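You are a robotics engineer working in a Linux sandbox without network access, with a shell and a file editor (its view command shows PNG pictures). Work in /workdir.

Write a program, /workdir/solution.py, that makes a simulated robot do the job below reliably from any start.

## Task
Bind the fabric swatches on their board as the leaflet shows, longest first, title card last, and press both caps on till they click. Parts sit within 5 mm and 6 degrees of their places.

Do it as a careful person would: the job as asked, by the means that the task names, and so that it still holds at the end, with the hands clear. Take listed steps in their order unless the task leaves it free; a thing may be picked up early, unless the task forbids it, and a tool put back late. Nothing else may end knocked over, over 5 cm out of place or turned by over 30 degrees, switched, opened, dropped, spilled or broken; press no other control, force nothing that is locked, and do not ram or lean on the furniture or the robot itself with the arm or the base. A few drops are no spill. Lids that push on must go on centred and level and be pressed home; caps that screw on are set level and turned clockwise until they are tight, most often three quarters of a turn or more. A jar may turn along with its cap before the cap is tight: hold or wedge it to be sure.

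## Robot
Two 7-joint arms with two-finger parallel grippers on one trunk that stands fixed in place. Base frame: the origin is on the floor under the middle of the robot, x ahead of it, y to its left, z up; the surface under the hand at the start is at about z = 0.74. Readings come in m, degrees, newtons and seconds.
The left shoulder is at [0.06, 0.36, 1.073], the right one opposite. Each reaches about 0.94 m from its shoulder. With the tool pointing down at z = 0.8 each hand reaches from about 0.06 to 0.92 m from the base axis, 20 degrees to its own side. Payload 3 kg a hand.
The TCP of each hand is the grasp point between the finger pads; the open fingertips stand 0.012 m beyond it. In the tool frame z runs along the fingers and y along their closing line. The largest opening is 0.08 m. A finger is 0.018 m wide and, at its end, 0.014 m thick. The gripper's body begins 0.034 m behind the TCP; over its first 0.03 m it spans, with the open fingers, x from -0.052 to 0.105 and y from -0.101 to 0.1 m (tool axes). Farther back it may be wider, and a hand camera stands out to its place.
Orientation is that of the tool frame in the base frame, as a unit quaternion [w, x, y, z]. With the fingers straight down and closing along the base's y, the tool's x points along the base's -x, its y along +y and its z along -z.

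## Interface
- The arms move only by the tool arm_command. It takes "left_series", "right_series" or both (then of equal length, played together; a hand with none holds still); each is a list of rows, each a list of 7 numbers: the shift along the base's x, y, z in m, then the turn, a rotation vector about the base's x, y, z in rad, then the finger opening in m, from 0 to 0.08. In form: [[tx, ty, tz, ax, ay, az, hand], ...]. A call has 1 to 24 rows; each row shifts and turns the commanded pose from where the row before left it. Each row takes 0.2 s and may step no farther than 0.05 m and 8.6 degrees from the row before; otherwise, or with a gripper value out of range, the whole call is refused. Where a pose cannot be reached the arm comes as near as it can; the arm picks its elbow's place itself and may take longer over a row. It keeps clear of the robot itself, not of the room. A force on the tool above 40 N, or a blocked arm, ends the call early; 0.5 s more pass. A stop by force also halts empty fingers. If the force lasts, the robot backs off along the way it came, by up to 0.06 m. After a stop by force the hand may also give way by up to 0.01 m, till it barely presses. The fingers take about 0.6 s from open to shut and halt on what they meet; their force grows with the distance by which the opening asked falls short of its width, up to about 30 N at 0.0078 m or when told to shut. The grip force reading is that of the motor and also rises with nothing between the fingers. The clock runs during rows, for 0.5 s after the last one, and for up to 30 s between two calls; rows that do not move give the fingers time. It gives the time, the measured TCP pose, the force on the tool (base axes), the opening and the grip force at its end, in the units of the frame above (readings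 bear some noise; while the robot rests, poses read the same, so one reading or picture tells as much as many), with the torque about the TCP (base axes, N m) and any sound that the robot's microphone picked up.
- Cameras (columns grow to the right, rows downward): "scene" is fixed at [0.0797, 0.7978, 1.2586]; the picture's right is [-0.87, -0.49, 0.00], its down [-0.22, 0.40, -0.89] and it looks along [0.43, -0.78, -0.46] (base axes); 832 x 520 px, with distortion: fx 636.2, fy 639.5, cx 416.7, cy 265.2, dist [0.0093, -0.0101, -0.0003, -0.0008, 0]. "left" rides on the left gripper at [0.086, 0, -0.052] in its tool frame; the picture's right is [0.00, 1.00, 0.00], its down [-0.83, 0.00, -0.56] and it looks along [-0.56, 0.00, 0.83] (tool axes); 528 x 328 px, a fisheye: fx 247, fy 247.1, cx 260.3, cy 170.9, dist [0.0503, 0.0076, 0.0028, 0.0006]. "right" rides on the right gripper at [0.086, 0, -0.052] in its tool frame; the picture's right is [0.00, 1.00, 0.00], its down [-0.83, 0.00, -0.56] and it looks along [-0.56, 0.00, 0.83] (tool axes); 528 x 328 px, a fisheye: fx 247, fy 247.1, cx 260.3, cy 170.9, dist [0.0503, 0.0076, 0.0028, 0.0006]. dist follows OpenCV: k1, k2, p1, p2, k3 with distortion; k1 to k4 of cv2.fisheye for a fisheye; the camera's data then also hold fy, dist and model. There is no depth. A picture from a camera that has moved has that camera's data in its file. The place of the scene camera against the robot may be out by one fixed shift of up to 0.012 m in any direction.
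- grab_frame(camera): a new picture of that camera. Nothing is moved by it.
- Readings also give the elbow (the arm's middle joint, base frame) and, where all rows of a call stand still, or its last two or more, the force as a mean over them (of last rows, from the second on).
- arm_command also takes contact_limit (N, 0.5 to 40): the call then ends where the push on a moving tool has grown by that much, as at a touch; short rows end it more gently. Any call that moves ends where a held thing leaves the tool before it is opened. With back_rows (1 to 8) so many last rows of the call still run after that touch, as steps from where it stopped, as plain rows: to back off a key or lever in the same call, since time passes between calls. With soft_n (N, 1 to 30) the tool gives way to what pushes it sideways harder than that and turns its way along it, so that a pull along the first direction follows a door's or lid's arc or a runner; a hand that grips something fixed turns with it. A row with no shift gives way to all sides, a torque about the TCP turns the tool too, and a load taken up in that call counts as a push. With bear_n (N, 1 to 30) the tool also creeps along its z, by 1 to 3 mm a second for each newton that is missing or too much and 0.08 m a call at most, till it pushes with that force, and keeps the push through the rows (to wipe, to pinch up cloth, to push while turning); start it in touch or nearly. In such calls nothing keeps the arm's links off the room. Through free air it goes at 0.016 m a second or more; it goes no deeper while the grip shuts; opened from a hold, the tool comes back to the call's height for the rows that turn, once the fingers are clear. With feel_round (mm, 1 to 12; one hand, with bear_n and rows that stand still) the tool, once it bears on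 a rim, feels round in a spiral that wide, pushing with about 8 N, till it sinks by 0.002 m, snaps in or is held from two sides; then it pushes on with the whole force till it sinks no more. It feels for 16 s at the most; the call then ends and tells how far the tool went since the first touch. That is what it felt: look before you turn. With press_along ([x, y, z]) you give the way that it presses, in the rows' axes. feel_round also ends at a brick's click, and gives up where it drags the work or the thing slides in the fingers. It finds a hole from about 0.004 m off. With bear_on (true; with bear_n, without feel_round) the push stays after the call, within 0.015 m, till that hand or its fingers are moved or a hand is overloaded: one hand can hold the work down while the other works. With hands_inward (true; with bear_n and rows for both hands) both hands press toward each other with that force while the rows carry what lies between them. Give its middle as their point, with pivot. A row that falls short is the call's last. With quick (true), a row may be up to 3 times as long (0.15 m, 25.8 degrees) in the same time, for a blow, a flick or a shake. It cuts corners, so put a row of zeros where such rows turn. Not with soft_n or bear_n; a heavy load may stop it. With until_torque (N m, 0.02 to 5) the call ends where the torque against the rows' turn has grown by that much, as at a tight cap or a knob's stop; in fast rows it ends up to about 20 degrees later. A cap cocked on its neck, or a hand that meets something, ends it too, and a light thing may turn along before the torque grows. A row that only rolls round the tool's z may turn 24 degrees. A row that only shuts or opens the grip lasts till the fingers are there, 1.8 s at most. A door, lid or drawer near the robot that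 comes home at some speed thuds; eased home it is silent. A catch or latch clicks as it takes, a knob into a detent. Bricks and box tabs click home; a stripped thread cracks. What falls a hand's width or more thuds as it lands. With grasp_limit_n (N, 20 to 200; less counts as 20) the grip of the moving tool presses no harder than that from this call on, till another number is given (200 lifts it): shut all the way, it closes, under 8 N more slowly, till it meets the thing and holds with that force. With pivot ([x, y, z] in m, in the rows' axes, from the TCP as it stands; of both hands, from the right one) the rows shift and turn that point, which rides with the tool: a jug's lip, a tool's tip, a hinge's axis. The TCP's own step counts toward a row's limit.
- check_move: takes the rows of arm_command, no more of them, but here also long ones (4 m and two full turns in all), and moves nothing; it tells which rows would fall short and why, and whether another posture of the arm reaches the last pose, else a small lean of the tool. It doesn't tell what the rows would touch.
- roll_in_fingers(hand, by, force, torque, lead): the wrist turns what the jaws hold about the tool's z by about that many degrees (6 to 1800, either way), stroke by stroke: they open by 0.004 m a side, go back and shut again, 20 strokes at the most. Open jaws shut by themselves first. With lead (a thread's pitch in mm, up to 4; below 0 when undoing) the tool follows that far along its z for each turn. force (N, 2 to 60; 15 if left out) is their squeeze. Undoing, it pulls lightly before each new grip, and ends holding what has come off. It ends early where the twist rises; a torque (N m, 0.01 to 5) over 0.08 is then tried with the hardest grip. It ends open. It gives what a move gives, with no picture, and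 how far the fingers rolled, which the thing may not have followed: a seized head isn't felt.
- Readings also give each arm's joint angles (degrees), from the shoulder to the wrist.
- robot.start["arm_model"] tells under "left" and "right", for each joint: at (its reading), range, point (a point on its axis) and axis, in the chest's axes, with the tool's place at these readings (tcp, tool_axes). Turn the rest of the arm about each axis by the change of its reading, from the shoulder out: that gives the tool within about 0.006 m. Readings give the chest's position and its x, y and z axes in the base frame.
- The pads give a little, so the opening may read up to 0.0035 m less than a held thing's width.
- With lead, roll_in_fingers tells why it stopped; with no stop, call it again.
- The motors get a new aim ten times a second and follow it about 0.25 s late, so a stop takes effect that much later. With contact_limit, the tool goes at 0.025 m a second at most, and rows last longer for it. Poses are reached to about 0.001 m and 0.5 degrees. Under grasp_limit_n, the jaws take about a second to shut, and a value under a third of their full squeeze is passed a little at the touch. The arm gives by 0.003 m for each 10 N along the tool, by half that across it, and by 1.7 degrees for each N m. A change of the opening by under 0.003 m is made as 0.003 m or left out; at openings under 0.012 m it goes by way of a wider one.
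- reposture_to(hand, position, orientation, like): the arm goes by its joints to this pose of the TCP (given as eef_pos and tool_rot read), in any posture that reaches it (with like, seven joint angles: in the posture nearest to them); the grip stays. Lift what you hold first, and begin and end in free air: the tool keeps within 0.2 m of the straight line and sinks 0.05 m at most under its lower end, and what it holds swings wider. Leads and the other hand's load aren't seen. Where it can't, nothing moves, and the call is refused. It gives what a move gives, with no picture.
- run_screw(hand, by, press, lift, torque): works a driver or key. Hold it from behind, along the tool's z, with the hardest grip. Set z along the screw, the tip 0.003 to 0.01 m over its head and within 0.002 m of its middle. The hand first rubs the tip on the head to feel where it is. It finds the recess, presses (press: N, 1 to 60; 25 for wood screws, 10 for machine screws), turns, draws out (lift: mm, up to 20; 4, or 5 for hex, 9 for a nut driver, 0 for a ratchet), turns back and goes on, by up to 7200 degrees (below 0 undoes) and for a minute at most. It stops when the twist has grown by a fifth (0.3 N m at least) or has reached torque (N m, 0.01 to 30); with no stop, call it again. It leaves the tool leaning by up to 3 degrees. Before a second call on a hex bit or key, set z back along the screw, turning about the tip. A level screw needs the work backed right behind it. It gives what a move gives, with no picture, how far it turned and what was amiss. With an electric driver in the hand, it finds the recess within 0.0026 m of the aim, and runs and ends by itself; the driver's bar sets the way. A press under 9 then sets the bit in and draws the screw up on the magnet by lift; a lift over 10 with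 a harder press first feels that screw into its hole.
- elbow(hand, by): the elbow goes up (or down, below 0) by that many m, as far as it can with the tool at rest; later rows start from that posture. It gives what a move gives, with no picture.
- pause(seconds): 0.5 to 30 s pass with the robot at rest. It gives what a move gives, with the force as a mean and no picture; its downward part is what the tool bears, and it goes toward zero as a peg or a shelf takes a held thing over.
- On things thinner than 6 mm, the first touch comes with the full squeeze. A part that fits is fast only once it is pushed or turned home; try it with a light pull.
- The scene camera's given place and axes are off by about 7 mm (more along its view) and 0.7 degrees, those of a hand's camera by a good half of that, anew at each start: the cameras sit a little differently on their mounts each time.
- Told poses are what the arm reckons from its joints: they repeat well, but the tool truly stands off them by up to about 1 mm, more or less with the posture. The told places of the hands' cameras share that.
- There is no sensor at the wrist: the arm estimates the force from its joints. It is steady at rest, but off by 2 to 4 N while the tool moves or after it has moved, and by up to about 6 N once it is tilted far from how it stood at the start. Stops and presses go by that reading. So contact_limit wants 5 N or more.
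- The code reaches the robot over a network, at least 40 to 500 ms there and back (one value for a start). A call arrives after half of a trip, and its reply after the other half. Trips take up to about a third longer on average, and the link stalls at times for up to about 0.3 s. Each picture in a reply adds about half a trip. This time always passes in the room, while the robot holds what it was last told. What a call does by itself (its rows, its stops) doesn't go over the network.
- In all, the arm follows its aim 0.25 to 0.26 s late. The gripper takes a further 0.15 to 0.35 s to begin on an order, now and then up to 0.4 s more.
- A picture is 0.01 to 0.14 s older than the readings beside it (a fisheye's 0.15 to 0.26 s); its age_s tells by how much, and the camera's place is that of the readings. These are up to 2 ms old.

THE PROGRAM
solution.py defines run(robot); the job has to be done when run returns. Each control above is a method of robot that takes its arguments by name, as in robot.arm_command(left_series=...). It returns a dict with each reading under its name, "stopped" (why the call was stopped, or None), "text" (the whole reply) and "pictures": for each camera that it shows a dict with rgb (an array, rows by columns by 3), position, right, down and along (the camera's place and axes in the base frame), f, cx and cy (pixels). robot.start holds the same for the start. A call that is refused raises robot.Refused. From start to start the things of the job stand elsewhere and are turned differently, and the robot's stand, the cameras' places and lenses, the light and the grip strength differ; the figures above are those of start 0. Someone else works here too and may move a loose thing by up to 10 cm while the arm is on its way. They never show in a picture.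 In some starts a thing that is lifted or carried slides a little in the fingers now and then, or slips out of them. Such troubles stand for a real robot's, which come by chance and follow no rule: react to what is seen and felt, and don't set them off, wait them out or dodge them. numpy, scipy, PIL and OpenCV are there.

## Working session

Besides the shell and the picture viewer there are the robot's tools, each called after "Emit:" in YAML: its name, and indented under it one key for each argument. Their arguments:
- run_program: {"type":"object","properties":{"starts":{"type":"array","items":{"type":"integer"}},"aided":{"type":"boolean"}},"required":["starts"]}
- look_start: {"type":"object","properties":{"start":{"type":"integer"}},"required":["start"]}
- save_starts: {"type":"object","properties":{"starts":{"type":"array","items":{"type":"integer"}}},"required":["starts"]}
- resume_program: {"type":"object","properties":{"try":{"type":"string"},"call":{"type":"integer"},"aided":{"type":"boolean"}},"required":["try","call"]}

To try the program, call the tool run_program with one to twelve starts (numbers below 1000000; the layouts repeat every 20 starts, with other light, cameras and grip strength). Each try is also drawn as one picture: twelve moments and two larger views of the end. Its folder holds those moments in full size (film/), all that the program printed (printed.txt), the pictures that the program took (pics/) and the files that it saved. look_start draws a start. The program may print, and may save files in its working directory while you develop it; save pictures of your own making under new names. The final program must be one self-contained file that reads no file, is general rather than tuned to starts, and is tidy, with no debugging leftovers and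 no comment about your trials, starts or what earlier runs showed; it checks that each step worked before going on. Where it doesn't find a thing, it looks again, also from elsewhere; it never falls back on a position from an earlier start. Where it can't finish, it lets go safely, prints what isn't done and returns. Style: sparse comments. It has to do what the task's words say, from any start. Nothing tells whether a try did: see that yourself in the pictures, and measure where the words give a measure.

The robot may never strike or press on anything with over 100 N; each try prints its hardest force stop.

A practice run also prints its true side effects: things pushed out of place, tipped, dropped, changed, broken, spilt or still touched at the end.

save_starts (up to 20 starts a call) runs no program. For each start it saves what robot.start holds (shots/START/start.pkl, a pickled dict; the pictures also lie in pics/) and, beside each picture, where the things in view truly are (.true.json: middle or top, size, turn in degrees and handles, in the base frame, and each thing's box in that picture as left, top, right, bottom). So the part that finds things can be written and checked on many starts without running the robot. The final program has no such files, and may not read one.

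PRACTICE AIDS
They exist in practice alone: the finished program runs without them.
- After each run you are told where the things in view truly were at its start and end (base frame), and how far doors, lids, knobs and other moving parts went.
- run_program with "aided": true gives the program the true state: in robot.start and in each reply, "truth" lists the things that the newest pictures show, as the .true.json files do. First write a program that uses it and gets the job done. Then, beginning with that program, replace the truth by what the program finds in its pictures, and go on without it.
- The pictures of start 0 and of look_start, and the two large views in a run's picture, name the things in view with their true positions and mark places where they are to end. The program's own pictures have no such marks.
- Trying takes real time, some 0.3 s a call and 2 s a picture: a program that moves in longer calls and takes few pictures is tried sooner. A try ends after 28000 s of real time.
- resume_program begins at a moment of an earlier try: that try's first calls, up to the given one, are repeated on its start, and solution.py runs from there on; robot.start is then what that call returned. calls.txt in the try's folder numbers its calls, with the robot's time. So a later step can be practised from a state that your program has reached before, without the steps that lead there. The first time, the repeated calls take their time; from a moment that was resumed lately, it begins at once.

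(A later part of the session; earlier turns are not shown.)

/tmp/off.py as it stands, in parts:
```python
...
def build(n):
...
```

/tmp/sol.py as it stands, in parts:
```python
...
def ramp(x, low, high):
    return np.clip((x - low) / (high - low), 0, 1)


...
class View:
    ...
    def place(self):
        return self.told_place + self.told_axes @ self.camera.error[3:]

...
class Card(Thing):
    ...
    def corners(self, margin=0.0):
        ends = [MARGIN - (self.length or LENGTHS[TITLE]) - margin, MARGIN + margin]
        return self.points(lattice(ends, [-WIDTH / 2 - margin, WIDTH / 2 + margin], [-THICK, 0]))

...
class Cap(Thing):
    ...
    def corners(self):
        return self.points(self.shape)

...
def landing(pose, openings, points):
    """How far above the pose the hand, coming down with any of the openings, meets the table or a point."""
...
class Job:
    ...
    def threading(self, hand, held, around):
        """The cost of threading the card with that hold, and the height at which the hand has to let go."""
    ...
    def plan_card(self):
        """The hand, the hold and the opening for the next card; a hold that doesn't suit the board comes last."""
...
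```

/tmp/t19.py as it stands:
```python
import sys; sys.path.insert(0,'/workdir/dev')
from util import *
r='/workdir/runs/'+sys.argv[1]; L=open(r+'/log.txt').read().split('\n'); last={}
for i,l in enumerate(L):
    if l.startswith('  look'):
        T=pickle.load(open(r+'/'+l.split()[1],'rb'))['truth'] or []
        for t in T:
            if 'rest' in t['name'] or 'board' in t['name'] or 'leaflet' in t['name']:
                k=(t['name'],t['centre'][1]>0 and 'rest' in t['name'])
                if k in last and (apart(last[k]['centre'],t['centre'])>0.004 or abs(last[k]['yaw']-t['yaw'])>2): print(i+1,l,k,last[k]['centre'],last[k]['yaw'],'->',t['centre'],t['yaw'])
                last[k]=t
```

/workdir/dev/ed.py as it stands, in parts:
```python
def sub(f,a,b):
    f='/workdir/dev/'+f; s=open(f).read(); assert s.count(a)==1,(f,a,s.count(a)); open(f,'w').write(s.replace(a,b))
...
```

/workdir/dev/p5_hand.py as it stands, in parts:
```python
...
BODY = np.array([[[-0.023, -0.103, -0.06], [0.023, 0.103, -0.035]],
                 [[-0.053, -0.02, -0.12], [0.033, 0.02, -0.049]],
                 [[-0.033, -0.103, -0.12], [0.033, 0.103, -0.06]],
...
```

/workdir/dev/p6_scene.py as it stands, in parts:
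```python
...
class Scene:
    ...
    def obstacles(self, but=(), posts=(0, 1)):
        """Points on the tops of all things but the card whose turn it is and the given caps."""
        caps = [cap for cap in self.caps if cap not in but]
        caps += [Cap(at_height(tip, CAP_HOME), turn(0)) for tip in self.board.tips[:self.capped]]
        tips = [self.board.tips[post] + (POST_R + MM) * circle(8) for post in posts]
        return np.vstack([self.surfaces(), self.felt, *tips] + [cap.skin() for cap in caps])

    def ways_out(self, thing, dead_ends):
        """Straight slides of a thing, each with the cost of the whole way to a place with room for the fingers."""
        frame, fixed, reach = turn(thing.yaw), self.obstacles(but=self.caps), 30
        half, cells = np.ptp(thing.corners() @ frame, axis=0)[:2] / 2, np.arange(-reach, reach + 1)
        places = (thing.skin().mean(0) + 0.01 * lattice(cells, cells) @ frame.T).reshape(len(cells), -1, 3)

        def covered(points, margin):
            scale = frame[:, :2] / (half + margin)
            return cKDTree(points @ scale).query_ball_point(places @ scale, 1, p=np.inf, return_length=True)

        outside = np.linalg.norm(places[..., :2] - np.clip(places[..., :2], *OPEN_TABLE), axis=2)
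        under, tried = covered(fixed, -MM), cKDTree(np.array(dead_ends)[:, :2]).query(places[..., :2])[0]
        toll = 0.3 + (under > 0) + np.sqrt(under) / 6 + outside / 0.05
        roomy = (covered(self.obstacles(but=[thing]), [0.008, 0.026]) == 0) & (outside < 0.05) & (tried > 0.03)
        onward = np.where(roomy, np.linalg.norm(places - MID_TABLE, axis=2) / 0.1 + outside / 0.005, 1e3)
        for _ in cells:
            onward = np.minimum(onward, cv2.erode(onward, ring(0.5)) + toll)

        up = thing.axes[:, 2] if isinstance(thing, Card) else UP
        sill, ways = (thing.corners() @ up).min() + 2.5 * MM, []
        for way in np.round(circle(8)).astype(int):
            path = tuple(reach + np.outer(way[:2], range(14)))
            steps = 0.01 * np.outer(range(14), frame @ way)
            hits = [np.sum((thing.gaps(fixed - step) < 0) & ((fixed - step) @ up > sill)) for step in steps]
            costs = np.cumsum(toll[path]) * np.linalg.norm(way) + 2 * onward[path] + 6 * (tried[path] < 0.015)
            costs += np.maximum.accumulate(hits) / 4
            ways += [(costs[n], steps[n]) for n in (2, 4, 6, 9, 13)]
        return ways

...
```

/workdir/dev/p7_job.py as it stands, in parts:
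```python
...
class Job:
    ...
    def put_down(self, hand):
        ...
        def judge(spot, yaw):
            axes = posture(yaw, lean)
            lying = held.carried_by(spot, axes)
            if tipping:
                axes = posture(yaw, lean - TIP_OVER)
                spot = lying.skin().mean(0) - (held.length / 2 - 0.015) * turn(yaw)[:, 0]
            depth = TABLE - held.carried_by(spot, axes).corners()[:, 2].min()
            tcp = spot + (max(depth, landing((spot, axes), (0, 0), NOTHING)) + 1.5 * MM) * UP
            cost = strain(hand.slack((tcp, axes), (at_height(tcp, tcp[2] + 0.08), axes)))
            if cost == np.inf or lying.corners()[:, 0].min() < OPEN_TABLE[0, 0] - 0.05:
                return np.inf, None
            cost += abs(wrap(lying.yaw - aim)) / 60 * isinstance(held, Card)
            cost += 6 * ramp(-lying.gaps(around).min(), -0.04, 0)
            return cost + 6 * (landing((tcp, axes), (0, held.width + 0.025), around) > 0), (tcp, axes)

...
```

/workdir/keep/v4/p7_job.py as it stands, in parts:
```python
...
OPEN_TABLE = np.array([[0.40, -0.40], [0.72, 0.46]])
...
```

```bash
cd /workdir/dev; cat ed.py; python - <<'E'
from ed import *
sub('p5_hand.py',"[0.033, 0.02, -0.049]],","[0.033, 0.02, -0.045]],")
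sub('p6_scene.py',"""        toll = 0.3 + (under > 0) + np.sqrt(under) / 6 + outside / 0.05
        roomy = (covered(self.obstacles(but=[thing]), [0.008, 0.026]) == 0) & (outside < 0.05) & (tried > 0.03)
""","""        too_far = ramp(places[..., 0] + np.ptp(thing.corners()[:, 0]) / 2 - self.leaflet, -0.01, 0.02)
        toll = 0.3 + (under > 0) + np.sqrt(under) / 6 + outside / 0.05 + 6 * too_far
        roomy = (covered(self.obstacles(but=[thing]), [0.008, 0.026]) == 0) & (outside < 0.05) & (tried > 0.03)
        roomy &= too_far == 0
""")
sub('p7_job.py',"""            if cost == np.inf or lying.corners()[:, 0].min() < OPEN_TABLE[0, 0] - 0.05:
                return np.inf, None
""","""            xs = lying.corners()[:, 0]
            if cost == np.inf or xs.min() < OPEN_TABLE[0, 0] - 0.05 or xs.max() > self.scene.leaflet:
                return np.inf, None
""")
E
cat /tmp/off.py | head -60; grep -n -B12 -A3 "^SHOVE" ../runs/039_start26/log.txt | cut -c1-200 | grep -v look | head -120
```

```text
def sub(f,a,b):
    f='/workdir/dev/'+f; s=open(f).read(); assert s.count(a)==1,(f,a,s.count(a)); open(f,'w').write(s.replace(a,b))
def cut(f,a,b,new):
    f='/workdir/dev/'+f; s=open(f).read(); i=s.index(a); j=s.index(b,i) if b else len(s); open(f,'w').write(s[:i]+new+s[j:])
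import sys; sys.path.insert(0,"/workdir/dev")
from util import *
class R:
    def __init__(s,n): s.start=pickle.load(open(f'/workdir/shots/{n}/start.pkl','rb'))
def build(n):
    job=Job(R(n)); sc=job.scene; T=truth(n)
    cs=sorted(tcards(T),key=lambda c:-c[0])
    if len(cs)<8: return None
    b=[t for t in T if t['name']=='swatch board'][0]; y=b['yaw']+90; f=turn(y)
    mid=np.array(b['centre'])+f[:,0]*(BOARD_L/2-BOARD_END)
    sc.board=Board(mid+f[:,1]*0.016,mid-f[:,1]*0.016,MM)
    sc.lay_out([Card(at_height(p,ON_REST),turn(y),LENGTHS[i],i==7) for i,(L,p,y) in enumerate(cs)],[None]*8)
    sc.caps=[Cap(np.array(t['centre']),turn(0)) for t in T if 'cap' in t['name']]
    sc.leaflet=max([sc.leaflet]+[c.place[0]+CAP_R+12*MM for c in sc.caps])
    for h in job.hands: h.leaflet=sc.leaflet
    return job
if __name__=='__main__':
  for n in range(20):
    job=build(n)
    if not job: print(n,'incomplete'); continue
    sc=job.scene; out=[]; t0=time.time()
    for sc.bound in range(8):
        p=job.plan_card()
        if not p: out.append('NONE'); continue
        h,held,o=p; q=-held.place@held.axes*1000
        c=job.threading(h,held,sc.obstacles())[0]
        out.append('%s%d/%d/%d/%d%s'%(h.name[0],-q[0],round(np.degrees(np.arcsin(held.axes[2,0]))),round(q[2]),o*1000,'' if c<99 else '*'))
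    sc.bound=8; t1=time.time()
    for sc.capped in range(2):
        cap=min(sc.caps,key=lambda c:apart(c.place,sc.board.place)); p=job.plan_cap(cap); sc.caps.remove(cap)
        out.append('NONE' if not p else '%s%d/%d/%d%s'%(p[0].name[0].upper(),p[0].winding(p[2]),round(lean_of(p[2])),p[3]*1000,'' if job.capping(p[0],lean_of(p[2]))[0]<99 else '*'))
    print(n,' '.join(out),'%.1f %.1f'%(t1-t0,time.time()-t1))
149-   single at [652.1, 92.8, 756.8] yaw 7 pitch 2 roll 13 sup 0.93 | err [1.2, 0.4, -0.9] true tilt 14
150-   single at [652.1, 93.4, 756.8] yaw 7 pitch 3 roll 15 sup 0.90 | err [1.2, 1.3, -1.9] true tilt 14
151-   single at [648.9, 89.5, 746.2] yaw 10 pitch 2 roll 7 sup 0.90 | err [-1.5, -6.2, -11.5] true tilt 14
152-   STEREO at [652.1, 92.9, 757.8] yaw 7 pitch 2 roll 15 sup 0.94 | err [1.1, 0.7, 0.1] true tilt 14
153-SEEK_CARD at [652.1, 92.9, 757.8] yaw 7 pitch 2 roll 15 sup 0.94 | err [1.1, 0.7, 0.1] true tilt 14
154-PLAN_CARD 1 None at [652.1, 92.9, 757.8] yaw 7 pitch 2 roll 15 sup 0.94 | err [1.1, 0.7, 0.1] true tilt 14
155-  play l 33  -> [0.6829, 0.0975, 0.8403] hd 187 ln 0 F [-0.8, 0.4, 1.1] op 0.0 t 184.1   
156-  play l 3 {'contact_limit': 9} -> [0.682, 0.097, 0.7835] hd 187 ln 0 F [0.5, 0.9, 1.2] op 0.0 t 187.3   
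157-  play l 7 {'contact_limit': 9} -> [0.6817, 0.0962, 0.77] hd 187 ln 0 F [-1.3, -0.1, 1.4] op 0.0 t 189.6   
158-  play l 21 {'contact_limit': 9} -> [0.5456, 0.0806, 0.7698] hd 187 ln 0 F [0.8, -0.8, 0.2] op 0.0 t 195.8   
159-  play l 4  -> [0.5458, 0.0804, 0.8396] hd 187 ln -0 F [0.8, -0.1, 0.2] op 0.0 t 197.3   
160-  play l 4  -> [0.5458, 0.0804, 0.8395] hd 187 ln 0 F [0.8, -0.1, 0.3] op 0.0695 t 199.4   
161:SHOVE [0.5158 0.0769 0.7578]
162-  play l 34  -> [0.4621, 0.0984, 0.8902] hd -22 ln 12 F [-0.5, -0.2, 1.1] op 0.0695 t 207.6   
164-  board None
--
425-   single at [671.9, -345.8, 755.7] yaw 9 pitch -1 roll 13 sup 1.00 | err [-0.1, -0.7, -0.2] true tilt 16
426-   single at [672.0, -345.8, 756.4] yaw 9 pitch -1 roll 16 sup 1.00 | err [-0.0, -0.8, 1.0] true tilt 16
427-   single at [671.5, -347.2, 753.8] yaw 9 pitch 0 roll 14 sup 1.00 | err [-0.4, -2.4, -2.9] true tilt 16
428-   STEREO at [672.0, -346.0, 757.0] yaw 9 pitch -0 roll 16 sup 1.00 | err [-0.1, -0.9, 1.0] true tilt 16
429-SEEK_CARD at [672.0, -346.0, 757.0] yaw 9 pitch -0 roll 16 sup 1.00 | err [-0.1, -0.9, 1.0] true tilt 16
430-PLAN_CARD 3 None at [672.0, -346.0, 757.0] yaw 9 pitch -0 roll 16 sup 1.00 | err [-0.1, -0.9, 1.0] true tilt 16
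431-  play r 27  -> [0.6278, -0.3695, 0.8405] hd -171 ln -0 F [0.2, 1.1, 0.1] op 0.0009 t 474.5   
432-  play r 3 {'contact_limit': 9} -> [0.6269, -0.3682, 0.7838] hd -171 ln -0 F [-0.6, -0.4, 2.1] op 0.0009 t 477.6   
433-  play r 13 {'contact_limit': 6} -> [0.6267, -0.3685, 0.7665] hd -171 ln -0 F [-1.4, 1.0, 2.5] op 0.0009 t 480.6 STOP the force on the tool changed by as much as w  
434-  play r 7 {'bear_n': 6} -> [0.6028, -0.3717, 0.7667] hd -171 ln -0 F [2.3, 0.2, 4.6] op 0.0009 t 482.7   
435-  play r 4  -> [0.6013, -0.3722, 0.8374] hd -171 ln -0 F [-0.1, 0.5, -1.2] op 0.0009 t 484.1   
436-  play r 4  -> [0.6013, -0.3721, 0.8373] hd -171 ln -0 F [-0.2, 0.6, -1.3] op 0.07 t 486.4   
437:SHOVE [ 0.6478 -0.3493  0.757 ]
438-  play r 28  -> [0.5899, -0.3412, 0.8901] hd -9 ln 12 F [0.7, -0.5, -0.3] op 0.07 t 493.4   
440-  board None
--
449-   single at [651.5, -350.7, 755.8] yaw 7 pitch -0 roll 14 sup 1.00 | err [0.3, -1.1, -0.3] true tilt 16
450-   single at [651.8, -350.6, 756.5] yaw 8 pitch -2 roll 16 sup 1.00 | err [0.6, -1.3, 1.5] true tilt 16
451-   STEREO at [651.6, -350.7, 756.6] yaw 7 pitch -1 roll 15 sup 1.00 | err [0.4, -1.0, 0.8] true tilt 16
452-REST MOVED [591.7, -270.2, 0.0] 7.3 [([0.592, -0.269, 0.745], -83.0)]
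453-SEEK_CARD at [651.6, -350.7, 756.6] yaw 7 pitch -1 roll 15 sup 1.00 | err [0.4, -1.0, 0.8] true tilt 16
454-PLAN_CARD 3 None at [651.6, -350.7, 756.6] yaw 7 pitch -1 roll 15 sup 1.00 | err [0.4, -1.0, 0.8] true tilt 16
455-  play r 41  -> [0.5203, -0.3659, 0.8405] hd -263 ln -0 F [1.0, 1.7, 0.8] op 0.0 t 516.9   
456-  play r 3 {'contact_limit': 9} -> [0.5207, -0.3672, 0.7727] hd -263 ln -0 F [-0.2, -0.7, 1.9] op 0.0 t 520.5   
457-  play r 7 {'contact_limit': 9} -> [0.5207, -0.3669, 0.7584] hd -263 ln -0 F [0.3, -0.1, 1.1] op 0.0 t 522.8   
458-  play r 21 {'contact_limit': 9} -> [0.6569, -0.3482, 0.7583] hd -263 ln -0 F [-0.8, 0.0, 0.4] op 0.0 t 529.0   
459-  play r 4  -> [0.6566, -0.3489, 0.8399] hd -263 ln -0 F [-0.6, -0.3, -0.5] op 0.0 t 530.5   
460-  play r 4  -> [0.6567, -0.3491, 0.8399] hd -263 ln -0 F [-0.7, -0.4, -0.4] op 0.0702 t 532.6   
461:SHOVE [ 0.7879 -0.3318  0.7566]
462-  play r 42  -> [0.6345, -0.3222, 0.89] hd -8 ln 20 F [-0.1, -1.4, -0.6] op 0.0702 t 542.4   
464-  board None
--
785-   single DOWN at [718.6, -95.7, 744.6] yaw -21 pitch 0 roll 0 sup 1.00 | err [0.3, -2.1, 0.1] true tilt 180
786-   single DOWN at [718.1, -95.1, 744.1] yaw -21 pitch 0 roll 0 sup 0.98 | err [-0.2, -1.5, -0.4] true tilt 180
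787-   single DOWN at [718.6, -95.5, 745.3] yaw -21 pitch 0 roll 0 sup 1.00 | err [0.3, -2.0, 0.8] true tilt 180
788-   STEREO DOWN at [718.5, -95.5, 745.4] yaw -21 pitch 0 roll -0 sup 1.00 | err [0.2, -2.0, 0.7] true tilt 180
789-SEEK_CARD DOWN at [718.5, -95.5, 745.0] yaw -21 pitch 0 roll 0 sup 1.00 | err [0.2, -2.0, 0.5] true tilt 180
790-PLAN_CARD 7 None DOWN at [718.5, -95.5, 745.0] yaw -21 pitch 0 roll 0 sup 1.00 | err [0.2, -2.0, 0.5] true tilt 180
791-  play r 35  -> [0.657, -0.0729, 0.8398] hd -200 ln 18 F [0.0, 1.4, 0.7] op 0.0 t 953.7   
792-  play r 3 {'contact_limit': 9} -> [0.6552, -0.0723, 0.7701] hd -200 ln 18 F [0.3, 1.1, 2.3] op 0.0 t 957.3   
793-  play r 7 {'contact_limit': 9} -> [0.6563, -0.0725, 0.7563] hd -201 ln 18 F [0.3, 0.1, 3.3] op 0.0 t 959.6   
794-  play r 5 {'contact_limit': 9} -> [0.6826, -0.0818, 0.7559] hd -201 ln 18 F [-2.7, 1.4, 1.4] op 0.0 t 961.6   
795-  play r 4  -> [0.6828, -0.0818, 0.8397] hd -201 ln 18 F [-0.8, -0.1, 1.1] op 0.0 t 963.1   
796-  play r 4  -> [0.6828, -0.0818, 0.8397] hd -201 ln 18 F [-0.8, -0.1, 1.0] op 0.0702 t 965.2   
797:SHOVE [ 0.7453 -0.1054  0.745 ]
798-  play r 36  -> [0.6348, -0.1181, 0.8907] hd 12 ln 20 F [0.8, 0.5, -1.0] op 0.0702 t 973.9   
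800-  board ([666.5, 27.5, 802.0], 8.2, 31.1, 0.8)
--
809-   single DOWN at [735.6, -102.4, 745.4] yaw -19 pitch 0 roll 0 sup 0.99 | err [0.1, -2.4, 0.9] true tilt 180
810-   single DOWN at [735.2, -101.5, 744.7] yaw -19 pitch 0 roll 0 sup 0.97 | err [-0.3, -1.4, 0.2] true tilt 180
811-   single DOWN at [735.7, -102.1, 744.8] yaw -19 pitch 0 roll 0 sup 0.99 | err [0.2, -2.1, 0.3] true tilt 180
812-   STEREO DOWN at [735.5, -102.0, 745.5] yaw -19 pitch 0 roll 0 sup 0.97 | err [0.1, -2.0, 0.9] true tilt 180
813-SEEK_CARD DOWN at [735.6, -102.0, 745.0] yaw -19 pitch 0 roll 0 sup 0.97 | err [0.1, -2.0, 0.5] true tilt 180
814-PLAN_CARD 7 None DOWN at [735.6, -102.0, 745.0] yaw -19 pitch 0 roll 0 sup 0.97 | err [0.1, -2.0, 0.5] true tilt 180
815-  play r 35  -> [0.6718, -0.0796, 0.8404] hd -199 ln -0 F [0.1, -0.5, 0.8] op 0.0 t 992.4   
816-  play r 4 {'contact_limit': 9} -> [0.6717, -0.0805, 0.7679] hd -199 ln -0 F [0.2, 0.4, 1.2] op 0.0 t 996.1   
817-  play r 7 {'contact_limit': 9} -> [0.6726, -0.0808, 0.7528] hd -199 ln 0 F [0.8, 0.1, 1.5] op 0.0 t 998.4   
818-  play r 5 {'contact_limit': 9} -> [0.6994, -0.0895, 0.7528] hd -199 ln 0 F [-1.2, 1.2, 0.9] op 0.0 t 1000.4   
819-  play r 4  -> [0.6987, -0.0892, 0.8405] hd -199 ln 0 F [-0.2, 0.5, -0.7] op 0.0 t 1001.9   
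820-  play r 4  -> [0.6988, -0.0893, 0.8403] hd -199 ln 0 F [-0.2, 0.3, -0.7] op 0.0704 t 1004.0   
821:SHOVE [ 0.7628 -0.1113  0.745 ]
822-  play r 36  -> [0.6354, -0.1247, 0.89] hd 12 ln 20 F [-0.2, -0.4, -0.4] op 0.0704 t 1012.5   
824-  board ([666.4, 27.9, 802.0], 8.3, 31.0, 0.8)
```

```bash
cd /workdir; cat dev/mk.sh; dev/mk.sh dbg.py inject.py; python /tmp/off.py 2>&1 | cut -c1-200; cat dev/rep.py
```

```text
#!/bin/bash
# mk.sh extra files...: builds solution.py from the parts plus extras
cd /workdir/dev; cat p[0-9]_*.py "$@" > ../solution.py
0 r35/20/2/72 l35/4/2/72 l35/12/2/72 r29/20/2/72 l29/-4/2/72 l49/20/2/72 l35/4/2/72 r35/12/2/72 L0/5/34 L40/5/34 1.0 2.2
1 r34/12/2/72 l35/12/2/72 r35/20/2/72 r29/12/2/72 l35/4/2/72 l49/20/2/72 l35/4/2/72 r34/4/2/72 R10/5/34 R0/5/34 0.8 2.3
2 r35/20/2/72 l34/4/2/72 r34/20/2/72 r29/12/2/72 l34/-4/2/72 r49/20/2/72 l34/4/2/72 r35/12/2/72 L0/5/34 R-30/5/34 1.0 2.8
3 r34/12/2/72 l35/12/2/72 r35/20/2/72 r28/12/2/72 l35/4/3/72 l49/20/2/72 r42/20/2/72 r34/12/2/72 L80/5/34 R-50/5/34 1.0 2.4
4 r35/20/2/72 l35/20/2/72 l35/20/2/72 r35/20/2/72 l35/4/2/72 r41/4/2/72 l35/12/2/72 r35/20/2/72 R0/5/34 R10/5/34 0.8 2.6
5 r34/12/2/72 l35/20/2/72 r34/27/2/72 r28/12/2/72 l34/4/2/72 l49/20/2/72 l41/12/2/72 r34/12/2/72 R0/5/34 L20/5/34 1.0 2.5
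6 r34/12/2/72 l41/12/2/72 r35/27/2/67 r29/12/2/72 l41/4/2/72 l49/20/2/72 l41/12/2/72 r34/4/2/72 R10/5/34 L0/5/34 1.5 2.0
7 r35/12/2/72 l35/12/2/72 l35/12/2/72 r29/20/2/72 l35/4/2/72 l49/20/2/72 l35/4/2/72 r35/12/2/72 R30/5/34 L-20/5/34 0.8 2.1
8 l35/20/2/72 l35/20/2/72 l35/20/2/72 r29/12/2/72 l29/-4/2/72 l49/20/2/72 l42/20/2/72 r35/12/2/72 L0/5/34 R-10/23/34 0.8 1.4
9 r35/20/2/72 l35/12/2/72 l34/20/2/72 r28/12/2/72 l34/4/3/72 r49/20/2/72 l42/20/2/72 r34/12/2/72 R-200/-14/34 R-30/14/34 0.7 2.3
10 r35/20/2/72 l35/20/2/72 l35/27/2/72 r29/12/2/72 l57/20/2/72 r48/20/2/72 l42/20/2/72 r35/12/2/72 R10/5/34 R0/5/34 0.6 3.2
11 r34/20/2/72 l34/12/2/72 l34/12/2/72 r29/12/2/72 l34/4/3/72 r49/20/2/72 l34/4/2/72 r34/12/2/72 L30/5/34 L-10/5/34 0.7 1.9
12 r42/-4/2/72 l34/4/2/72 l14/-12/2/72 r35/-12/2/72 l34/4/2/72 l42/4/2/72 l34/4/2/72 r35/-12/2/72 R0/5/34 L20/5/34 2.4 2.6
13 r34/20/2/72 l41/12/2/72 l34/12/2/72 r34/20/2/72 l41/4/3/72 r48/20/2/72 l34/12/2/72 r34/20/2/72 L20/5/34 R0/5/34 0.7 2.1
14 r35/20/2/72 l35/12/2/72 l35/20/2/72 r29/12/2/72 l35/4/3/72 r49/20/2/72 l42/12/2/72 r35/12/2/72 L10/5/34 R-70/5/34 0.8 1.9
15 l35/20/2/72 l35/20/2/72 l35/20/2/72 r35/-4/2/72 l28/27/2/72 l49/20/2/72 l41/20/2/72 l35/20/2/72 L0/5/34 L10/5/34 0.4 2.3
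16 r34/12/2/72 l35/12/2/72 l35/20/2/72 r29/12/2/72 l35/4/2/72 l49/20/2/72 l42/12/2/72 r34/4/2/72 R30/23/34 L-10/14/34 0.7 1.9
17 r35/12/2/72 l41/12/2/72 l34/20/2/72 r28/12/2/72 l48/4/2/72 l49/20/2/72 l41/12/2/72 r35/12/2/72 R10/5/34 L30/5/34 0.8 1.8
18 r34/20/2/72 l35/12/2/72 l35/20/2/72 r29/12/2/72 l34/4/3/72 r49/20/2/72 l41/12/2/72 r34/12/2/72 R0/5/34 R-10/5/34 0.7 2.1
19 r35/20/2/72 l34/12/2/72 l34/12/2/72 r35/20/2/72 l34/4/2/72 r49/20/2/72 l41/12/2/72 r35/20/2/72 L190/-14/34 L-10/5/34 0.6 1.3
import sys,glob,os,re
from collections import Counter
K={'PICK_CARD False':'pickF','HELD':'held','HOME False':'homeF','SEEK_CARD':'seekC','SEEK_BOARD':'seekB','PICK_CAP False':'capF','SET_CAP False':'setF','EXAMINE_CAP None':'exF','out of reach':'oor','STRAIGHTEN':'str','left the':'slip','INJECTED':'inj','PUT_DOWN':'put','PLAN_SHOVE':'shove','REST MOVED':'rest','Traceback':'TRACE','passed its limit':'40N'}
for r in sorted(glob.glob(f'/workdir/runs/{sys.argv[1]}_start*'),key=lambda r:int(r.split('start')[1])):
    L=open(r+'/log.txt').read().split('\n') if os.path.exists(r+'/log.txt') else []
    P=open(r+'/printed.txt').read().strip().split('\n') if os.path.exists(r+'/printed.txt') else ['']
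    c=Counter(); caps=False
    for l in L:
        for k,v in K.items():
            if k in l: c[v]+=1
        caps|=l.startswith('EXAMINE_CAP')
        if "'contact_limit': 7}" in l and 'STOP' in l: c['capmiss' if caps else 'touch7']+=1
        if "'contact_limit': 9}" in l and 'STOP' in l: c['touch9']+=1
        if re.search(r"'contact_limit': (22|30)}",l): c['hard']+=1
    print(os.path.basename(r),' / '.join(P)[:110],' '.join(f'{k}={v}' for k,v in c.items()))
    import pickle,numpy as np
    last={}; first={}
    fs=sorted(glob.glob(r+'/v*.pkl'))
    for f in fs[:16]+fs[16:][-25:]:
        T=pickle.load(open(f,'rb'))['truth'] or []
        T=[t for t in T if 'size' in t]
        for t in T:
            k=(t['name'],round(t['size'][1],3),t['centre'][1]>0 if 'rest' in t['name'] else 0)
            if 'cap' in t['name']: continue
            first.setdefault(k,t); last[k]=t
        caps=[t for t in T if 'cap' in t['name']]
    B=[t for k,t in last.items() if 'board' in k[0]]
    if not B: continue
    B=B[0]; a=np.radians(B['yaw']+90); ax=np.array([np.cos(a),np.sin(a)]); ay=np.array([-ax[1],ax[0]])
    bad=[]
    for k,t in last.items():
        if k[0] in('fabric swatch','title card'):
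            i=round((0.168-k[1])/0.015); d=np.array(t['centre'][:2])-B['centre'][:2]
            e=(d@ax-(0.0675+0.013-k[1]/2),d@ay,t['centre'][2]-(0.7545+0.005*i)); dy=(t['yaw']-B['yaw']+90)%180-90
            if max(map(abs,e))>0.003 or abs(dy)>3 or t['tilt']>3: bad.append((i,np.round(np.array(e)*1000).tolist(),dy,t['tilt']))
        elif 'board' not in k[0]:
            d=np.linalg.norm(np.subtract(t['centre'],first[k]['centre']))
            if d>0.005: bad.append((k[0],round(d,3),t['yaw']-first[k]['yaw']))
    print('     END',bad or 'cards ok','caps',[(t['centre'][2],t['tilt']) for t in caps],'board moved %.0f'%(1000*np.linalg.norm(np.subtract(B['centre'],[t for k,t in first.items() if 'board' in k[0]][0]['centre']))))
```

```bash
cd /workdir; cat > /tmp/t30.py <<'E'
import sys; sys.path.insert(0,'/tmp')
from off import *
import off
G=landing.__globals__
for n in (12,9,19,16,8):
  for z in (-0.049,-0.045):
    G['BODY'][1,1,2]=z
    job=build(n); sc=job.scene; out=[]
    for sc.bound in range(8):
        h,held,o=job.plan_card(); q=-held.place@held.axes*1000
        out.append('%s%d/%d/%d'%(h.name[0],-q[0],round(np.degrees(np.arcsin(held.axes[2,0]))),round(1000*(job.threading(h,held,sc.obstacles())[1] or 0))))
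    print(n,z,' '.join(out))
E
python /tmp/t30.py
```

```text
12 -0.049 r42/-4/765 l34/4/770 l14/-12/776 r35/-12/781 l34/4/786 l42/4/790 l34/4/795 r35/-12/801
12 -0.045 r42/-4/765 l34/4/770 l14/-12/776 r35/-12/781 l34/4/786 l42/4/790 l34/4/795 r35/-12/801
9 -0.049 r35/20/767 l35/12/771 l34/20/777 r28/12/781 l34/4/786 r49/20/792 l42/20/797 r34/12/801
9 -0.045 r35/20/767 l35/12/771 l34/20/777 r28/12/781 l34/4/786 r49/20/792 l42/20/797 r34/12/801
19 -0.049 r35/20/767 l34/12/771 l34/12/776 r35/20/782 l34/4/786 r49/20/792 l41/12/796 r35/20/802
19 -0.045 r35/20/767 l34/12/771 l34/12/776 r35/20/782 l34/4/786 r49/20/792 l41/12/796 r35/20/802
16 -0.049 r34/12/766 l35/12/771 l35/20/777 r29/12/781 l35/4/786 l49/20/792 l42/12/796 r34/4/800
16 -0.045 r34/12/766 l35/12/771 l35/20/777 r29/12/781 l35/4/786 l49/20/792 l42/12/796 r34/4/800
8 -0.049 l35/20/767 l35/20/772 l35/20/777 r29/12/781 l29/-4/785 l49/20/792 l42/20/797 r35/12/801
8 -0.045 l35/20/767 l35/20/772 l35/20/777 r29/12/781 l29/-4/785 l49/20/792 l42/20/797 r35/12/801
```

Emit:
run_program:
  starts: [26,35,24,31,38,22]
  aided: true

```text
start 26: the program ran to its end; ended at 1393 s after 727 calls; force stops 0; side effects: none; picture: runs/040_start26/film.png
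truly, at the start (base frame, m): swatch board middle [0.598, 0.021, 0.771], turned -82.0 degrees; fabric swatch middle [0.601, -0.223, 0.753], turned -81.0 degrees; fabric swatch middle [0.645, 0.295, 0.753], turned -93.0 degrees; fabric swatch middle [0.636, 0.122, 0.753], turned -93.0 degrees; fabric swatch middle [0.629, -0.395, 0.753], turned -81.0 degrees; fabric swatch middle [0.65, 0.382, 0.753], turned -93.0 degrees; fabric swatch middle [0.587, -0.137, 0.753], turned -81.0 degrees; fabric swatch middle [0.641, 0.208, 0.753], turned -93.0 degrees; title card middle [0.615, -0.309, 0.753], turned -81.0 degrees; brass cap middle [0.475, -0.059, 0.748], turned -105.0 degrees; brass cap middle [0.46, 0.12, 0.748], turned -145.0 degrees; card rest middle [0.643, 0.252, 0.745], turned -93.0 degrees; swatch leaflet middle [0.843, 0.098, 0.873], turned -89.0 degrees; card rest middle [0.608, -0.266, 0.745], turned -81.0 degrees
truly, at the end (base frame, m): swatch board middle [0.595, 0.019, 0.771], turned -81.0 degrees; fabric swatch middle [0.591, 0.019, 0.754], turned -81.0 degrees; fabric swatch middle [0.599, 0.02, 0.759], turned -81.0 degrees; fabric swatch middle [0.606, 0.022, 0.764], turned -82.0 degrees; fabric swatch middle [0.614, 0.022, 0.769], turned -82.0 degrees; fabric swatch middle [0.621, 0.023, 0.774], turned -81.0 degrees; fabric swatch middle [0.628, 0.024, 0.779], turned -81.0 degrees; fabric swatch middle [0.636, 0.025, 0.784], turned -81.0 degrees; title card middle [0.643, 0.026, 0.789], turned -81.0 degrees; brass cap middle [0.659, 0.045, 0.8], turned -129.0 degrees; brass cap middle [0.664, 0.014, 0.8], turned 166.0 degrees; card rest middle [0.564, -0.279, 0.745], turned -91.0 degrees; card rest middle [0.616, 0.231, 0.745], turned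 -114.0 degrees; mitten pack middle [0.59, -0.78, 0.748], turned -4.0 degrees; folded bib middle [0.45, -0.78, 0.748], turned 3.0 degrees; swatch leaflet middle [0.843, 0.098, 0.873], turned -89.0 degrees
Done: all cards are bound and both caps are on.

start 35: the program ran to its end; ended at 1482 s after 756 calls; force stops 0; side effects: none; picture: runs/040_start35/film.png
truly, at the start (base frame, m): swatch board middle [0.694, 0.103, 0.771], turned 95.0 degrees; fabric swatch middle [0.611, -0.097, 0.753], turned -77.0 degrees; fabric swatch middle [0.802, 0.391, 0.753], turned -87.0 degrees; fabric swatch middle [0.81, 0.217, 0.753], turned -87.0 degrees; fabric swatch middle [0.65, -0.267, 0.753], turned -77.0 degrees; fabric swatch middle [0.799, 0.478, 0.753], turned -87.0 degrees; fabric swatch middle [0.592, -0.012, 0.753], turned -77.0 degrees; fabric swatch middle [0.806, 0.304, 0.753], turned -87.0 degrees; title card middle [0.631, -0.182, 0.753], turned -77.0 degrees; brass cap middle [0.536, 0.116, 0.748], turned 67.0 degrees; brass cap middle [0.554, 0.161, 0.748], turned 65.0 degrees; card rest middle [0.621, -0.139, 0.745], turned -77.0 degrees
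truly, at the end (base frame, m): swatch board middle [0.695, 0.105, 0.771], turned 94.0 degrees; fabric swatch middle [0.699, 0.105, 0.754], turned 95.0 degrees; fabric swatch middle [0.692, 0.104, 0.759], turned 94.0 degrees; fabric swatch middle [0.683, 0.103, 0.764], turned 94.0 degrees; fabric swatch middle [0.677, 0.105, 0.769], turned 96.0 degrees; fabric swatch middle [0.669, 0.104, 0.774], turned 96.0 degrees; fabric swatch middle [0.662, 0.102, 0.779], turned 95.0 degrees; fabric swatch middle [0.654, 0.102, 0.784], turned 94.0 degrees; title card middle [0.647, 0.101, 0.789], turned 95.0 degrees; brass cap middle [0.627, 0.115, 0.8], turned 63.0 degrees; brass cap middle [0.629, 0.084, 0.8], turned 159.0 degrees; folded bib middle [0.55, -0.68, 0.748], turned 3.0 degrees; card rest middle [0.804, 0.348, 0.745], turned -87.0 degrees; mitten pack middle [0.69, -0.68, 0.748], turned -4.0 degrees; card rest middle [0.621, -0.14, 0.745], turned -77.0 degrees; teal mailer left inner wall middle [0.588, -0.786, 0.741], turned to 0.0 degrees (shut 90.0, open 0.0)
truly, parts that move: teal mailer left inner wall turns from 90 (shut) to 0 (open) degrees: 0 at the start, 0 to 0 on the way, 0 at the end
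Done: all cards are bound and both caps are on.

start 24: the program ran to its end; ended at 1606 s after 763 calls; force stops 0; side effects: none; picture: runs/040_start24/film.png
truly, at the start (base frame, m): swatch board middle [0.615, 0.049, 0.771], turned -87.0 degrees; fabric swatch middle [0.721, -0.126, 0.753], turned -91.0 degrees; fabric swatch middle [0.705, 0.37, 0.753], turned -84.0 degrees; fabric swatch middle [0.721, 0.197, 0.753], turned -84.0 degrees; fabric swatch middle [0.72, -0.3, 0.753], turned -91.0 degrees; fabric swatch middle [0.696, 0.457, 0.753], turned -84.0 degrees; fabric swatch middle [0.722, -0.039, 0.753], turned -91.0 degrees; fabric swatch middle [0.713, 0.284, 0.753], turned -84.0 degrees; title card middle [0.72, -0.213, 0.753], turned -91.0 degrees; brass cap middle [0.528, -0.079, 0.748], turned 5.0 degrees; brass cap middle [0.476, -0.036, 0.748], turned -89.0 degrees; card rest middle [0.709, 0.327, 0.745], turned -84.0 degrees; card rest middle [0.721, -0.17, 0.745], turned -91.0 degrees; swatch leaflet middle [0.962, 0.117, 0.873], turned -101.0 degrees
truly, at the end (base frame, m): swatch board middle [0.618, 0.047, 0.771], turned -88.0 degrees; fabric swatch middle [0.614, 0.047, 0.754], turned -89.0 degrees; fabric swatch middle [0.622, 0.047, 0.759], turned -88.0 degrees; fabric swatch middle [0.629, 0.047, 0.764], turned -88.0 degrees; fabric swatch middle [0.636, 0.048, 0.769], turned -88.0 degrees; fabric swatch middle [0.644, 0.048, 0.774], turned -87.0 degrees; fabric swatch middle [0.652, 0.048, 0.779], turned -87.0 degrees; fabric swatch middle [0.659, 0.048, 0.784], turned -87.0 degrees; title card middle [0.667, 0.049, 0.789], turned -88.0 degrees; brass cap middle [0.684, 0.066, 0.8], turned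 139.0 degrees; brass cap middle [0.686, 0.034, 0.8], turned -13.0 degrees; card rest middle [0.709, 0.327, 0.745], turned -84.0 degrees; folded bib middle [0.55, -0.68, 0.748], turned 3.0 degrees; mitten pack middle [0.69, -0.68, 0.748], turned -4.0 degrees; card rest middle [0.721, -0.17, 0.745], turned -91.0 degrees; teal mailer left inner wall middle [0.588, -0.786, 0.741], turned to 0.0 degrees (shut 90.0, open 0.0)
truly, parts that move: teal mailer left inner wall turns from 90 (shut) to 0 (open) degrees: 0 at the start, 0 to 0 on the way, 0 at the end
Done: all cards are bound and both caps are on.

start 31: the program ran to its end; ended at 803 s after 388 calls; force stops 1, the hardest at 40 N; side effects: none; picture: runs/040_start31/film.png
truly, at the start (base frame, m): swatch board middle [0.637, 0.1, 0.771], turned -58.0 degrees; fabric swatch middle [0.715, -0.137, 0.753], turned -101.0 degrees; fabric swatch middle [0.599, 0.421, 0.753], turned -80.0 degrees; fabric swatch middle [0.628, 0.249, 0.753], turned -80.0 degrees; fabric swatch middle [0.681, -0.308, 0.753], turned -101.0 degrees; fabric swatch middle [0.585, 0.507, 0.753], turned -80.0 degrees; fabric swatch middle [0.732, -0.052, 0.753], turned -101.0 degrees; fabric swatch middle [0.613, 0.335, 0.753], turned -80.0 degrees; title card middle [0.698, -0.223, 0.753], turned -101.0 degrees; brass cap middle [0.467, 0.18, 0.748], turned 75.0 degrees; brass cap middle [0.48, 0.027, 0.748], turned -17.0 degrees; card rest middle [0.606, 0.378, 0.745], turned -80.0 degrees; card rest middle [0.707, -0.18, 0.745], turned -101.0 degrees
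truly, at the end (base frame, m): swatch board middle [0.639, 0.099, 0.771], turned -59.0 degrees; fabric swatch middle [0.637, 0.097, 0.754], turned -59.0 degrees; fabric swatch middle [0.643, 0.1, 0.759], turned -59.0 degrees; fabric swatch middle [0.648, 0.105, 0.764], turned -59.0 degrees; fabric swatch middle [0.655, 0.108, 0.769], turned -58.0 degrees; fabric swatch middle [0.593, 0.517, 0.753], turned -80.0 degrees; fabric swatch middle [0.732, -0.052, 0.753], turned -101.0 degrees; fabric swatch middle [0.616, 0.329, 0.753], turned -81.0 degrees; title card middle [0.698, -0.223, 0.753], turned -101.0 degrees; brass cap middle [0.467, 0.18, 0.748], turned 75.0 degrees; brass cap middle [0.48, 0.027, 0.748], turned -17.0 degrees; card rest middle [0.61, 0.371, 0.745], turned -80.0 degrees; mitten pack middle [0.64, -0.68, 0.748], turned -4.0 degrees; folded bib middle [0.5, -0.68, 0.748], turned 3.0 degrees; card rest middle [0.707, -0.18, 0.745], turned -101.0 degrees; teal mailer left inner wall middle [0.538, -0.786, 0.741], turned to 0.0 degrees (shut 90.0, open 0.0)
truly, parts that move: teal mailer left inner wall turns from 90 (shut) to 0 (open) degrees: 0 at the start, 0 to 0 on the way, 0 at the end; teal mailer left wall top turns from 90 (shut) to 0 (open) degrees: 0 at the start, 0 to 0 on the way, 0 at the end
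Not done: card 5 was not found again; 4 of 8 cards and 0 of 2 caps are on.

start 38: the program ran to its end; ended at 945 s after 471 calls; force stops 0; side effects: none; picture: runs/040_start38/film.png
truly, at the start (base frame, m): swatch board middle [0.693, -0.036, 0.771], turned -69.0 degrees; fabric swatch middle [0.72, -0.241, 0.753], turned -101.0 degrees; fabric swatch middle [0.664, 0.276, 0.753], turned -87.0 degrees; fabric swatch middle [0.673, 0.102, 0.753], turned -87.0 degrees; fabric swatch middle [0.687, -0.412, 0.753], turned -101.0 degrees; fabric swatch middle [0.659, 0.363, 0.753], turned -87.0 degrees; fabric swatch middle [0.737, -0.156, 0.753], turned -101.0 degrees; fabric swatch middle [0.668, 0.189, 0.753], turned -87.0 degrees; title card middle [0.704, -0.327, 0.753], turned -101.0 degrees; brass cap middle [0.52, -0.151, 0.748], turned -152.0 degrees; brass cap middle [0.514, -0.075, 0.748], turned 16.0 degrees; card rest middle [0.666, 0.232, 0.745], turned -87.0 degrees; card rest middle [0.712, -0.284, 0.745], turned -101.0 degrees
truly, at the end (base frame, m): swatch board middle [0.694, -0.036, 0.771], turned -69.0 degrees; fabric swatch middle [0.691, -0.037, 0.754], turned -69.0 degrees; fabric swatch middle [0.697, -0.034, 0.759], turned -69.0 degrees; fabric swatch middle [0.704, -0.032, 0.764], turned -70.0 degrees; fabric swatch middle [0.711, -0.029, 0.769], turned -69.0 degrees; fabric swatch middle [0.719, -0.027, 0.774], turned -69.0 degrees; fabric swatch middle [0.725, -0.024, 0.779], turned -69.0 degrees; fabric swatch middle [0.732, -0.021, 0.784], turned -69.0 degrees; title card middle [0.74, -0.018, 0.789], turned -69.0 degrees; brass cap middle [0.763, -0.027, 0.8], turned -157.0 degrees; brass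 cap middle [0.751, 0.003, 0.8], turned 5.0 degrees; card rest middle [0.712, -0.284, 0.745], turned -101.0 degrees; card rest middle [0.666, 0.232, 0.745], turned -87.0 degrees; mitten pack middle [0.64, -0.78, 0.748], turned -4.0 degrees; folded bib middle [0.5, -0.78, 0.748], turned 3.0 degrees
Done: all cards are bound and both caps are on.

start 22: the program ran to its end; ended at 1082 s after 612 calls; force stops 0; side effects: none; picture: runs/040_start22/film.png
truly, at the start (base frame, m): swatch board middle [0.631, 0.067, 0.771], turned -88.0 degrees; fabric swatch middle [0.658, -0.126, 0.753], turned -90.0 degrees; fabric swatch middle [0.535, 0.415, 0.753], turned -101.0 degrees; fabric swatch middle [0.502, 0.245, 0.753], turned -101.0 degrees; fabric swatch middle [0.657, -0.3, 0.753], turned -90.0 degrees; fabric swatch middle [0.552, 0.501, 0.753], turned -101.0 degrees; fabric swatch middle [0.659, -0.039, 0.753], turned -90.0 degrees; fabric swatch middle [0.519, 0.33, 0.753], turned -101.0 degrees; title card middle [0.658, -0.213, 0.753], turned -90.0 degrees; brass cap middle [0.502, 0.096, 0.748], turned -57.0 degrees; brass cap middle [0.471, -0.175, 0.748], turned -2.0 degrees; card rest middle [0.658, -0.17, 0.745], turned -90.0 degrees; card rest middle [0.527, 0.373, 0.745], turned -101.0 degrees; swatch leaflet middle [0.905, 0.212, 0.873], turned -87.0 degrees
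truly, at the end (base frame, m): swatch board middle [0.633, 0.067, 0.771], turned -88.0 degrees; fabric swatch middle [0.629, 0.066, 0.754], turned -88.0 degrees; fabric swatch middle [0.636, 0.067, 0.759], turned -88.0 degrees; fabric swatch middle [0.644, 0.067, 0.764], turned -88.0 degrees; fabric swatch middle [0.652, 0.068, 0.769], turned -88.0 degrees; fabric swatch middle [0.659, 0.068, 0.774], turned -87.0 degrees; fabric swatch middle [0.666, 0.068, 0.779], turned -87.0 degrees; fabric swatch middle [0.674, 0.068, 0.784], turned -87.0 degrees; title card middle [0.681, 0.069, 0.789], turned -87.0 degrees; brass cap middle [0.699, 0.085, 0.8], turned -119.0 degrees; brass cap middle [0.701, 0.054, 0.8], turned 95.0 degrees; card rest middle [0.527, 0.373, 0.745], turned -101.0 degrees; mitten pack middle [0.59, -0.68, 0.748], turned -4.0 degrees; folded bib middle [0.45, -0.68, 0.748], turned 3.0 degrees; card rest middle [0.658, -0.169, 0.745], turned -90.0 degrees; teal mailer left inner wall middle [0.488, -0.786, 0.741], turned to 0.0 degrees (shut 90.0, open 0.0)
truly, parts that move: teal mailer left inner wall turns from 90 (shut) to 0 (open) degrees: 0 at the start, 0 to 0 on the way, 0 at the end
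Done: all cards are bound and both caps are on.
```

```bash
cd /workdir; python dev/rep.py 040; grep -n "PLAN_CARD 4" runs/040_start31/log.txt | head -3; n=$(grep -n "PLAN_CARD 4" runs/040_start31/log.txt | head -1 | cut -d: -f1); sed -n "$n,+48p" runs/040_start31/log.txt | cut -c1-210; python /tmp/t19.py 040_start26
```

```text
040_start22 Done: all cards are bound and both caps are on. inj=9 homeF=16 seekC=10 slip=2 touch7=1 put=8 held=3 pickF=1 str=3 oor=3 rest=1 setF=2
     END cards ok caps [(0.8, 0), (0.8, 0)] board moved 2
040_start24 Done: all cards are bound and both caps are on. inj=9 homeF=21 seekC=16 pickF=1 held=8 put=14 str=2 oor=1 setF=2
     END cards ok caps [(0.8, 0), (0.8, 0)] board moved 4
040_start26 Done: all cards are bound and both caps are on. inj=8 homeF=28 seekC=19 rest=6 str=4 held=3 put=5 pickF=1 oor=5 touch9=1 capmiss=2
     END [('card rest', np.float64(0.034), -21.0), ('card rest', np.float64(0.046), -10.0)] caps [(0.8, 0), (0.8, 0)] board moved 4
040_start31 Not done: card 5 was not found again; 4 of 8 cards and 0 of 2 caps are on. inj=4 homeF=36 seekC=10 slip=3 seekB=1 held=2 put=3 str=1 touch9=1 40N=1
     END [(4, [149.0, 382.0, -21.0], -21.0, 23), (5, [-32.0, -177.0, -26.0], -42.0, 0), (6, [57.0, 209.0, -31.0], -22.0, 0), (7, [-164.0, -306.0, -36.0], -42.0, 0), ('card rest', np.float64(0.008), 0.0)] caps [(0.748, 0), (0.748, 0)] board moved 2
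040_start35 Done: all cards are bound and both caps are on. inj=11 homeF=18 seekC=12 touch7=1 setF=2 put=5 str=1 capmiss=7
     END cards ok caps [(0.8, 0), (0.8, 0)] board moved 2
040_start38 Done: all cards are bound and both caps are on. inj=4 homeF=14 seekC=9 slip=2 put=2 oor=1 held=1 capmiss=1
     END cards ok caps [(0.8, 0), (0.8, 0)] board moved 1
512:PLAN_CARD 4 left pos [-68.0, -0.0, 2.0] lean 47.0 roll 0.0 yaw 0.0 op 0.072 DOWN at [592.1, 468.5, 756.0] yaw -77 pitch 0 roll 0 sup 0.61 | err [-2.2, 1.4, 0.5] true tilt 0
PLAN_CARD 4 left pos [-68.0, -0.0, 2.0] lean 47.0 roll 0.0 yaw 0.0 op 0.072 DOWN at [592.1, 468.5, 756.0] yaw -77 pitch 0 roll 0 sup 0.61 | err [-2.2, 1.4, 0.5] true tilt 0
  play l 43  -> [0.5764, 0.535, 0.83] hd 283 ln 47 F [0.4, 0.1, 2.8] op 0.0722 t 685.8   
  play l 3  -> [0.5767, 0.5347, 0.7858] hd 283 ln 47 F [0.3, 0.8, 3.7] op 0.0722 t 687.1   
  play l 7 {'contact_limit': 9} -> [0.5767, 0.5354, 0.7622] hd 283 ln 47 F [1.0, 2.0, 3.7] op 0.0722 t 690.0 STOP the force on the tool changed by as much as w  
  play l 4 {'grasp_limit_n': 20} -> [0.577, 0.5358, 0.7626] hd 283 ln 47 F [0.7, 0.6, 3.7] op 0.0008 t 694.9   
  play l 4  -> [0.5768, 0.5354, 0.7632] hd 283 ln 47 F [0.7, 0.5, 4.1] op 0.0642 t 696.5 STOP the force on the tool passed its limit at 40   
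  play l 4  -> [0.5772, 0.5357, 0.8394] hd 283 ln 47 F [1.1, 0.6, 1.7] op 0.0722 t 698.0   
  play l 48  -> [0.6347, 0.1443, 0.8901] hd -10 ln 20 F [2.3, 0.7, 1.8] op 0.0722 t 709.1   
  look v115.pkl
  board ([695.3, 132.3, 802.0], 31.4, 31.5, 0.8)
NOTE_CARD_HOME False
  board ([695.2, 132.3, 802.0], 31.6, 31.7, 0.8)
  play l 5  -> [0.711, 0.1411, 0.8896] hd -7 ln 20 F [1.3, 0.3, 1.5] op 0.0722 t 711.8   
  look v116.pkl
  board ([694.5, 132.4, 802.0], 30.8, 32.0, 0.8)
NOTE_CARD_HOME False
  board ([694.5, 132.3, 802.0], 30.4, 32.0, 0.8)
  play l 5  -> [0.6603, 0.2198, 0.8906] hd -2 ln 20 F [1.7, -0.3, 1.1] op 0.0722 t 714.2   
  look v117.pkl
  board ([695.4, 132.1, 802.0], 31.0, 32.2, 0.8)
NOTE_CARD_HOME False
  board ([695.4, 132.1, 802.0], 31.4, 32.0, 0.9)
  play l 5  -> [0.5645, 0.1921, 0.8901] hd -7 ln 12 F [0.6, -0.6, 2.3] op 0.0722 t 716.9   
  look v118.pkl
  board None
NOTE_CARD_HOME False
  board None
  play l 5  -> [0.5622, 0.0968, 0.8897] hd -17 ln 20 F [0.7, -1.2, 0.1] op 0.0722 t 719.3   
  look v119.pkl
  board ([695.5, 132.8, 802.0], 31.9, 32.0, 0.9)
NOTE_CARD_HOME False
  board ([695.3, 132.7, 802.0], 30.8, 32.0, 0.9)
  play l 5  -> [0.6635, 0.0639, 0.8895] hd -15 ln 20 F [0.9, -0.6, 1.4] op 0.0722 t 721.7   
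  look v120.pkl
  board ([695.1, 133.1, 802.0], 31.2, 32.2, 0.9)
NOTE_CARD_HOME False
  board ([695.1, 133.1, 802.0], 31.4, 32.1, 0.9)
  play l 5  -> [0.5528, 0.1063, 0.8909] hd -16 ln 12 F [1.5, -0.8, 0.8] op 0.0722 t 724.8   
  look v121.pkl
  board None
NOTE_CARD_HOME False
  board None
  play l 7  -> [0.712, 0.1018, 0.8894] hd -11 ln 20 F [0.3, -0.6, 2.0] op 0.0722 t 727.6   
  look v122.pkl
  board ([694.8, 132.5, 802.0], 32.1, 32.7, 0.9)
NOTE_CARD_HOME False
  board ([695.0, 132.5, 802.0], 32.0, 32.5, 0.9)
  play l 9  -> [0.5505, 0.2598, 0.8913] hd -0 ln 12 F [3.0, -1.5, -0.7] op 0.0722 t 731.3   
  look v123.pkl
248   look v058.pkl ('card rest', True) [0.643, 0.252, 0.745] -93.0 -> [0.639, 0.248, 0.745] -96.0
273   look v062.pkl ('card rest', True) [0.639, 0.248, 0.745] -96.0 -> [0.637, 0.243, 0.745] -99.0
300   look v066.pkl ('card rest', True) [0.637, 0.243, 0.745] -99.0 -> [0.616, 0.231, 0.745] -114.0
542   look v115.pkl ('card rest', False) [0.608, -0.266, 0.745] -81.0 -> [0.593, -0.269, 0.745] -83.0
567   look v119.pkl ('card rest', False) [0.593, -0.269, 0.745] -83.0 -> [0.578, -0.272, 0.745] -86.0
592   look v123.pkl ('card rest', False) [0.578, -0.272, 0.745] -86.0 -> [0.564, -0.274, 0.745] -91.0
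924   look v190.pkl ('card rest', False) [0.564, -0.275, 0.745] -91.0 -> [0.564, -0.279, 0.745] -91.0
```

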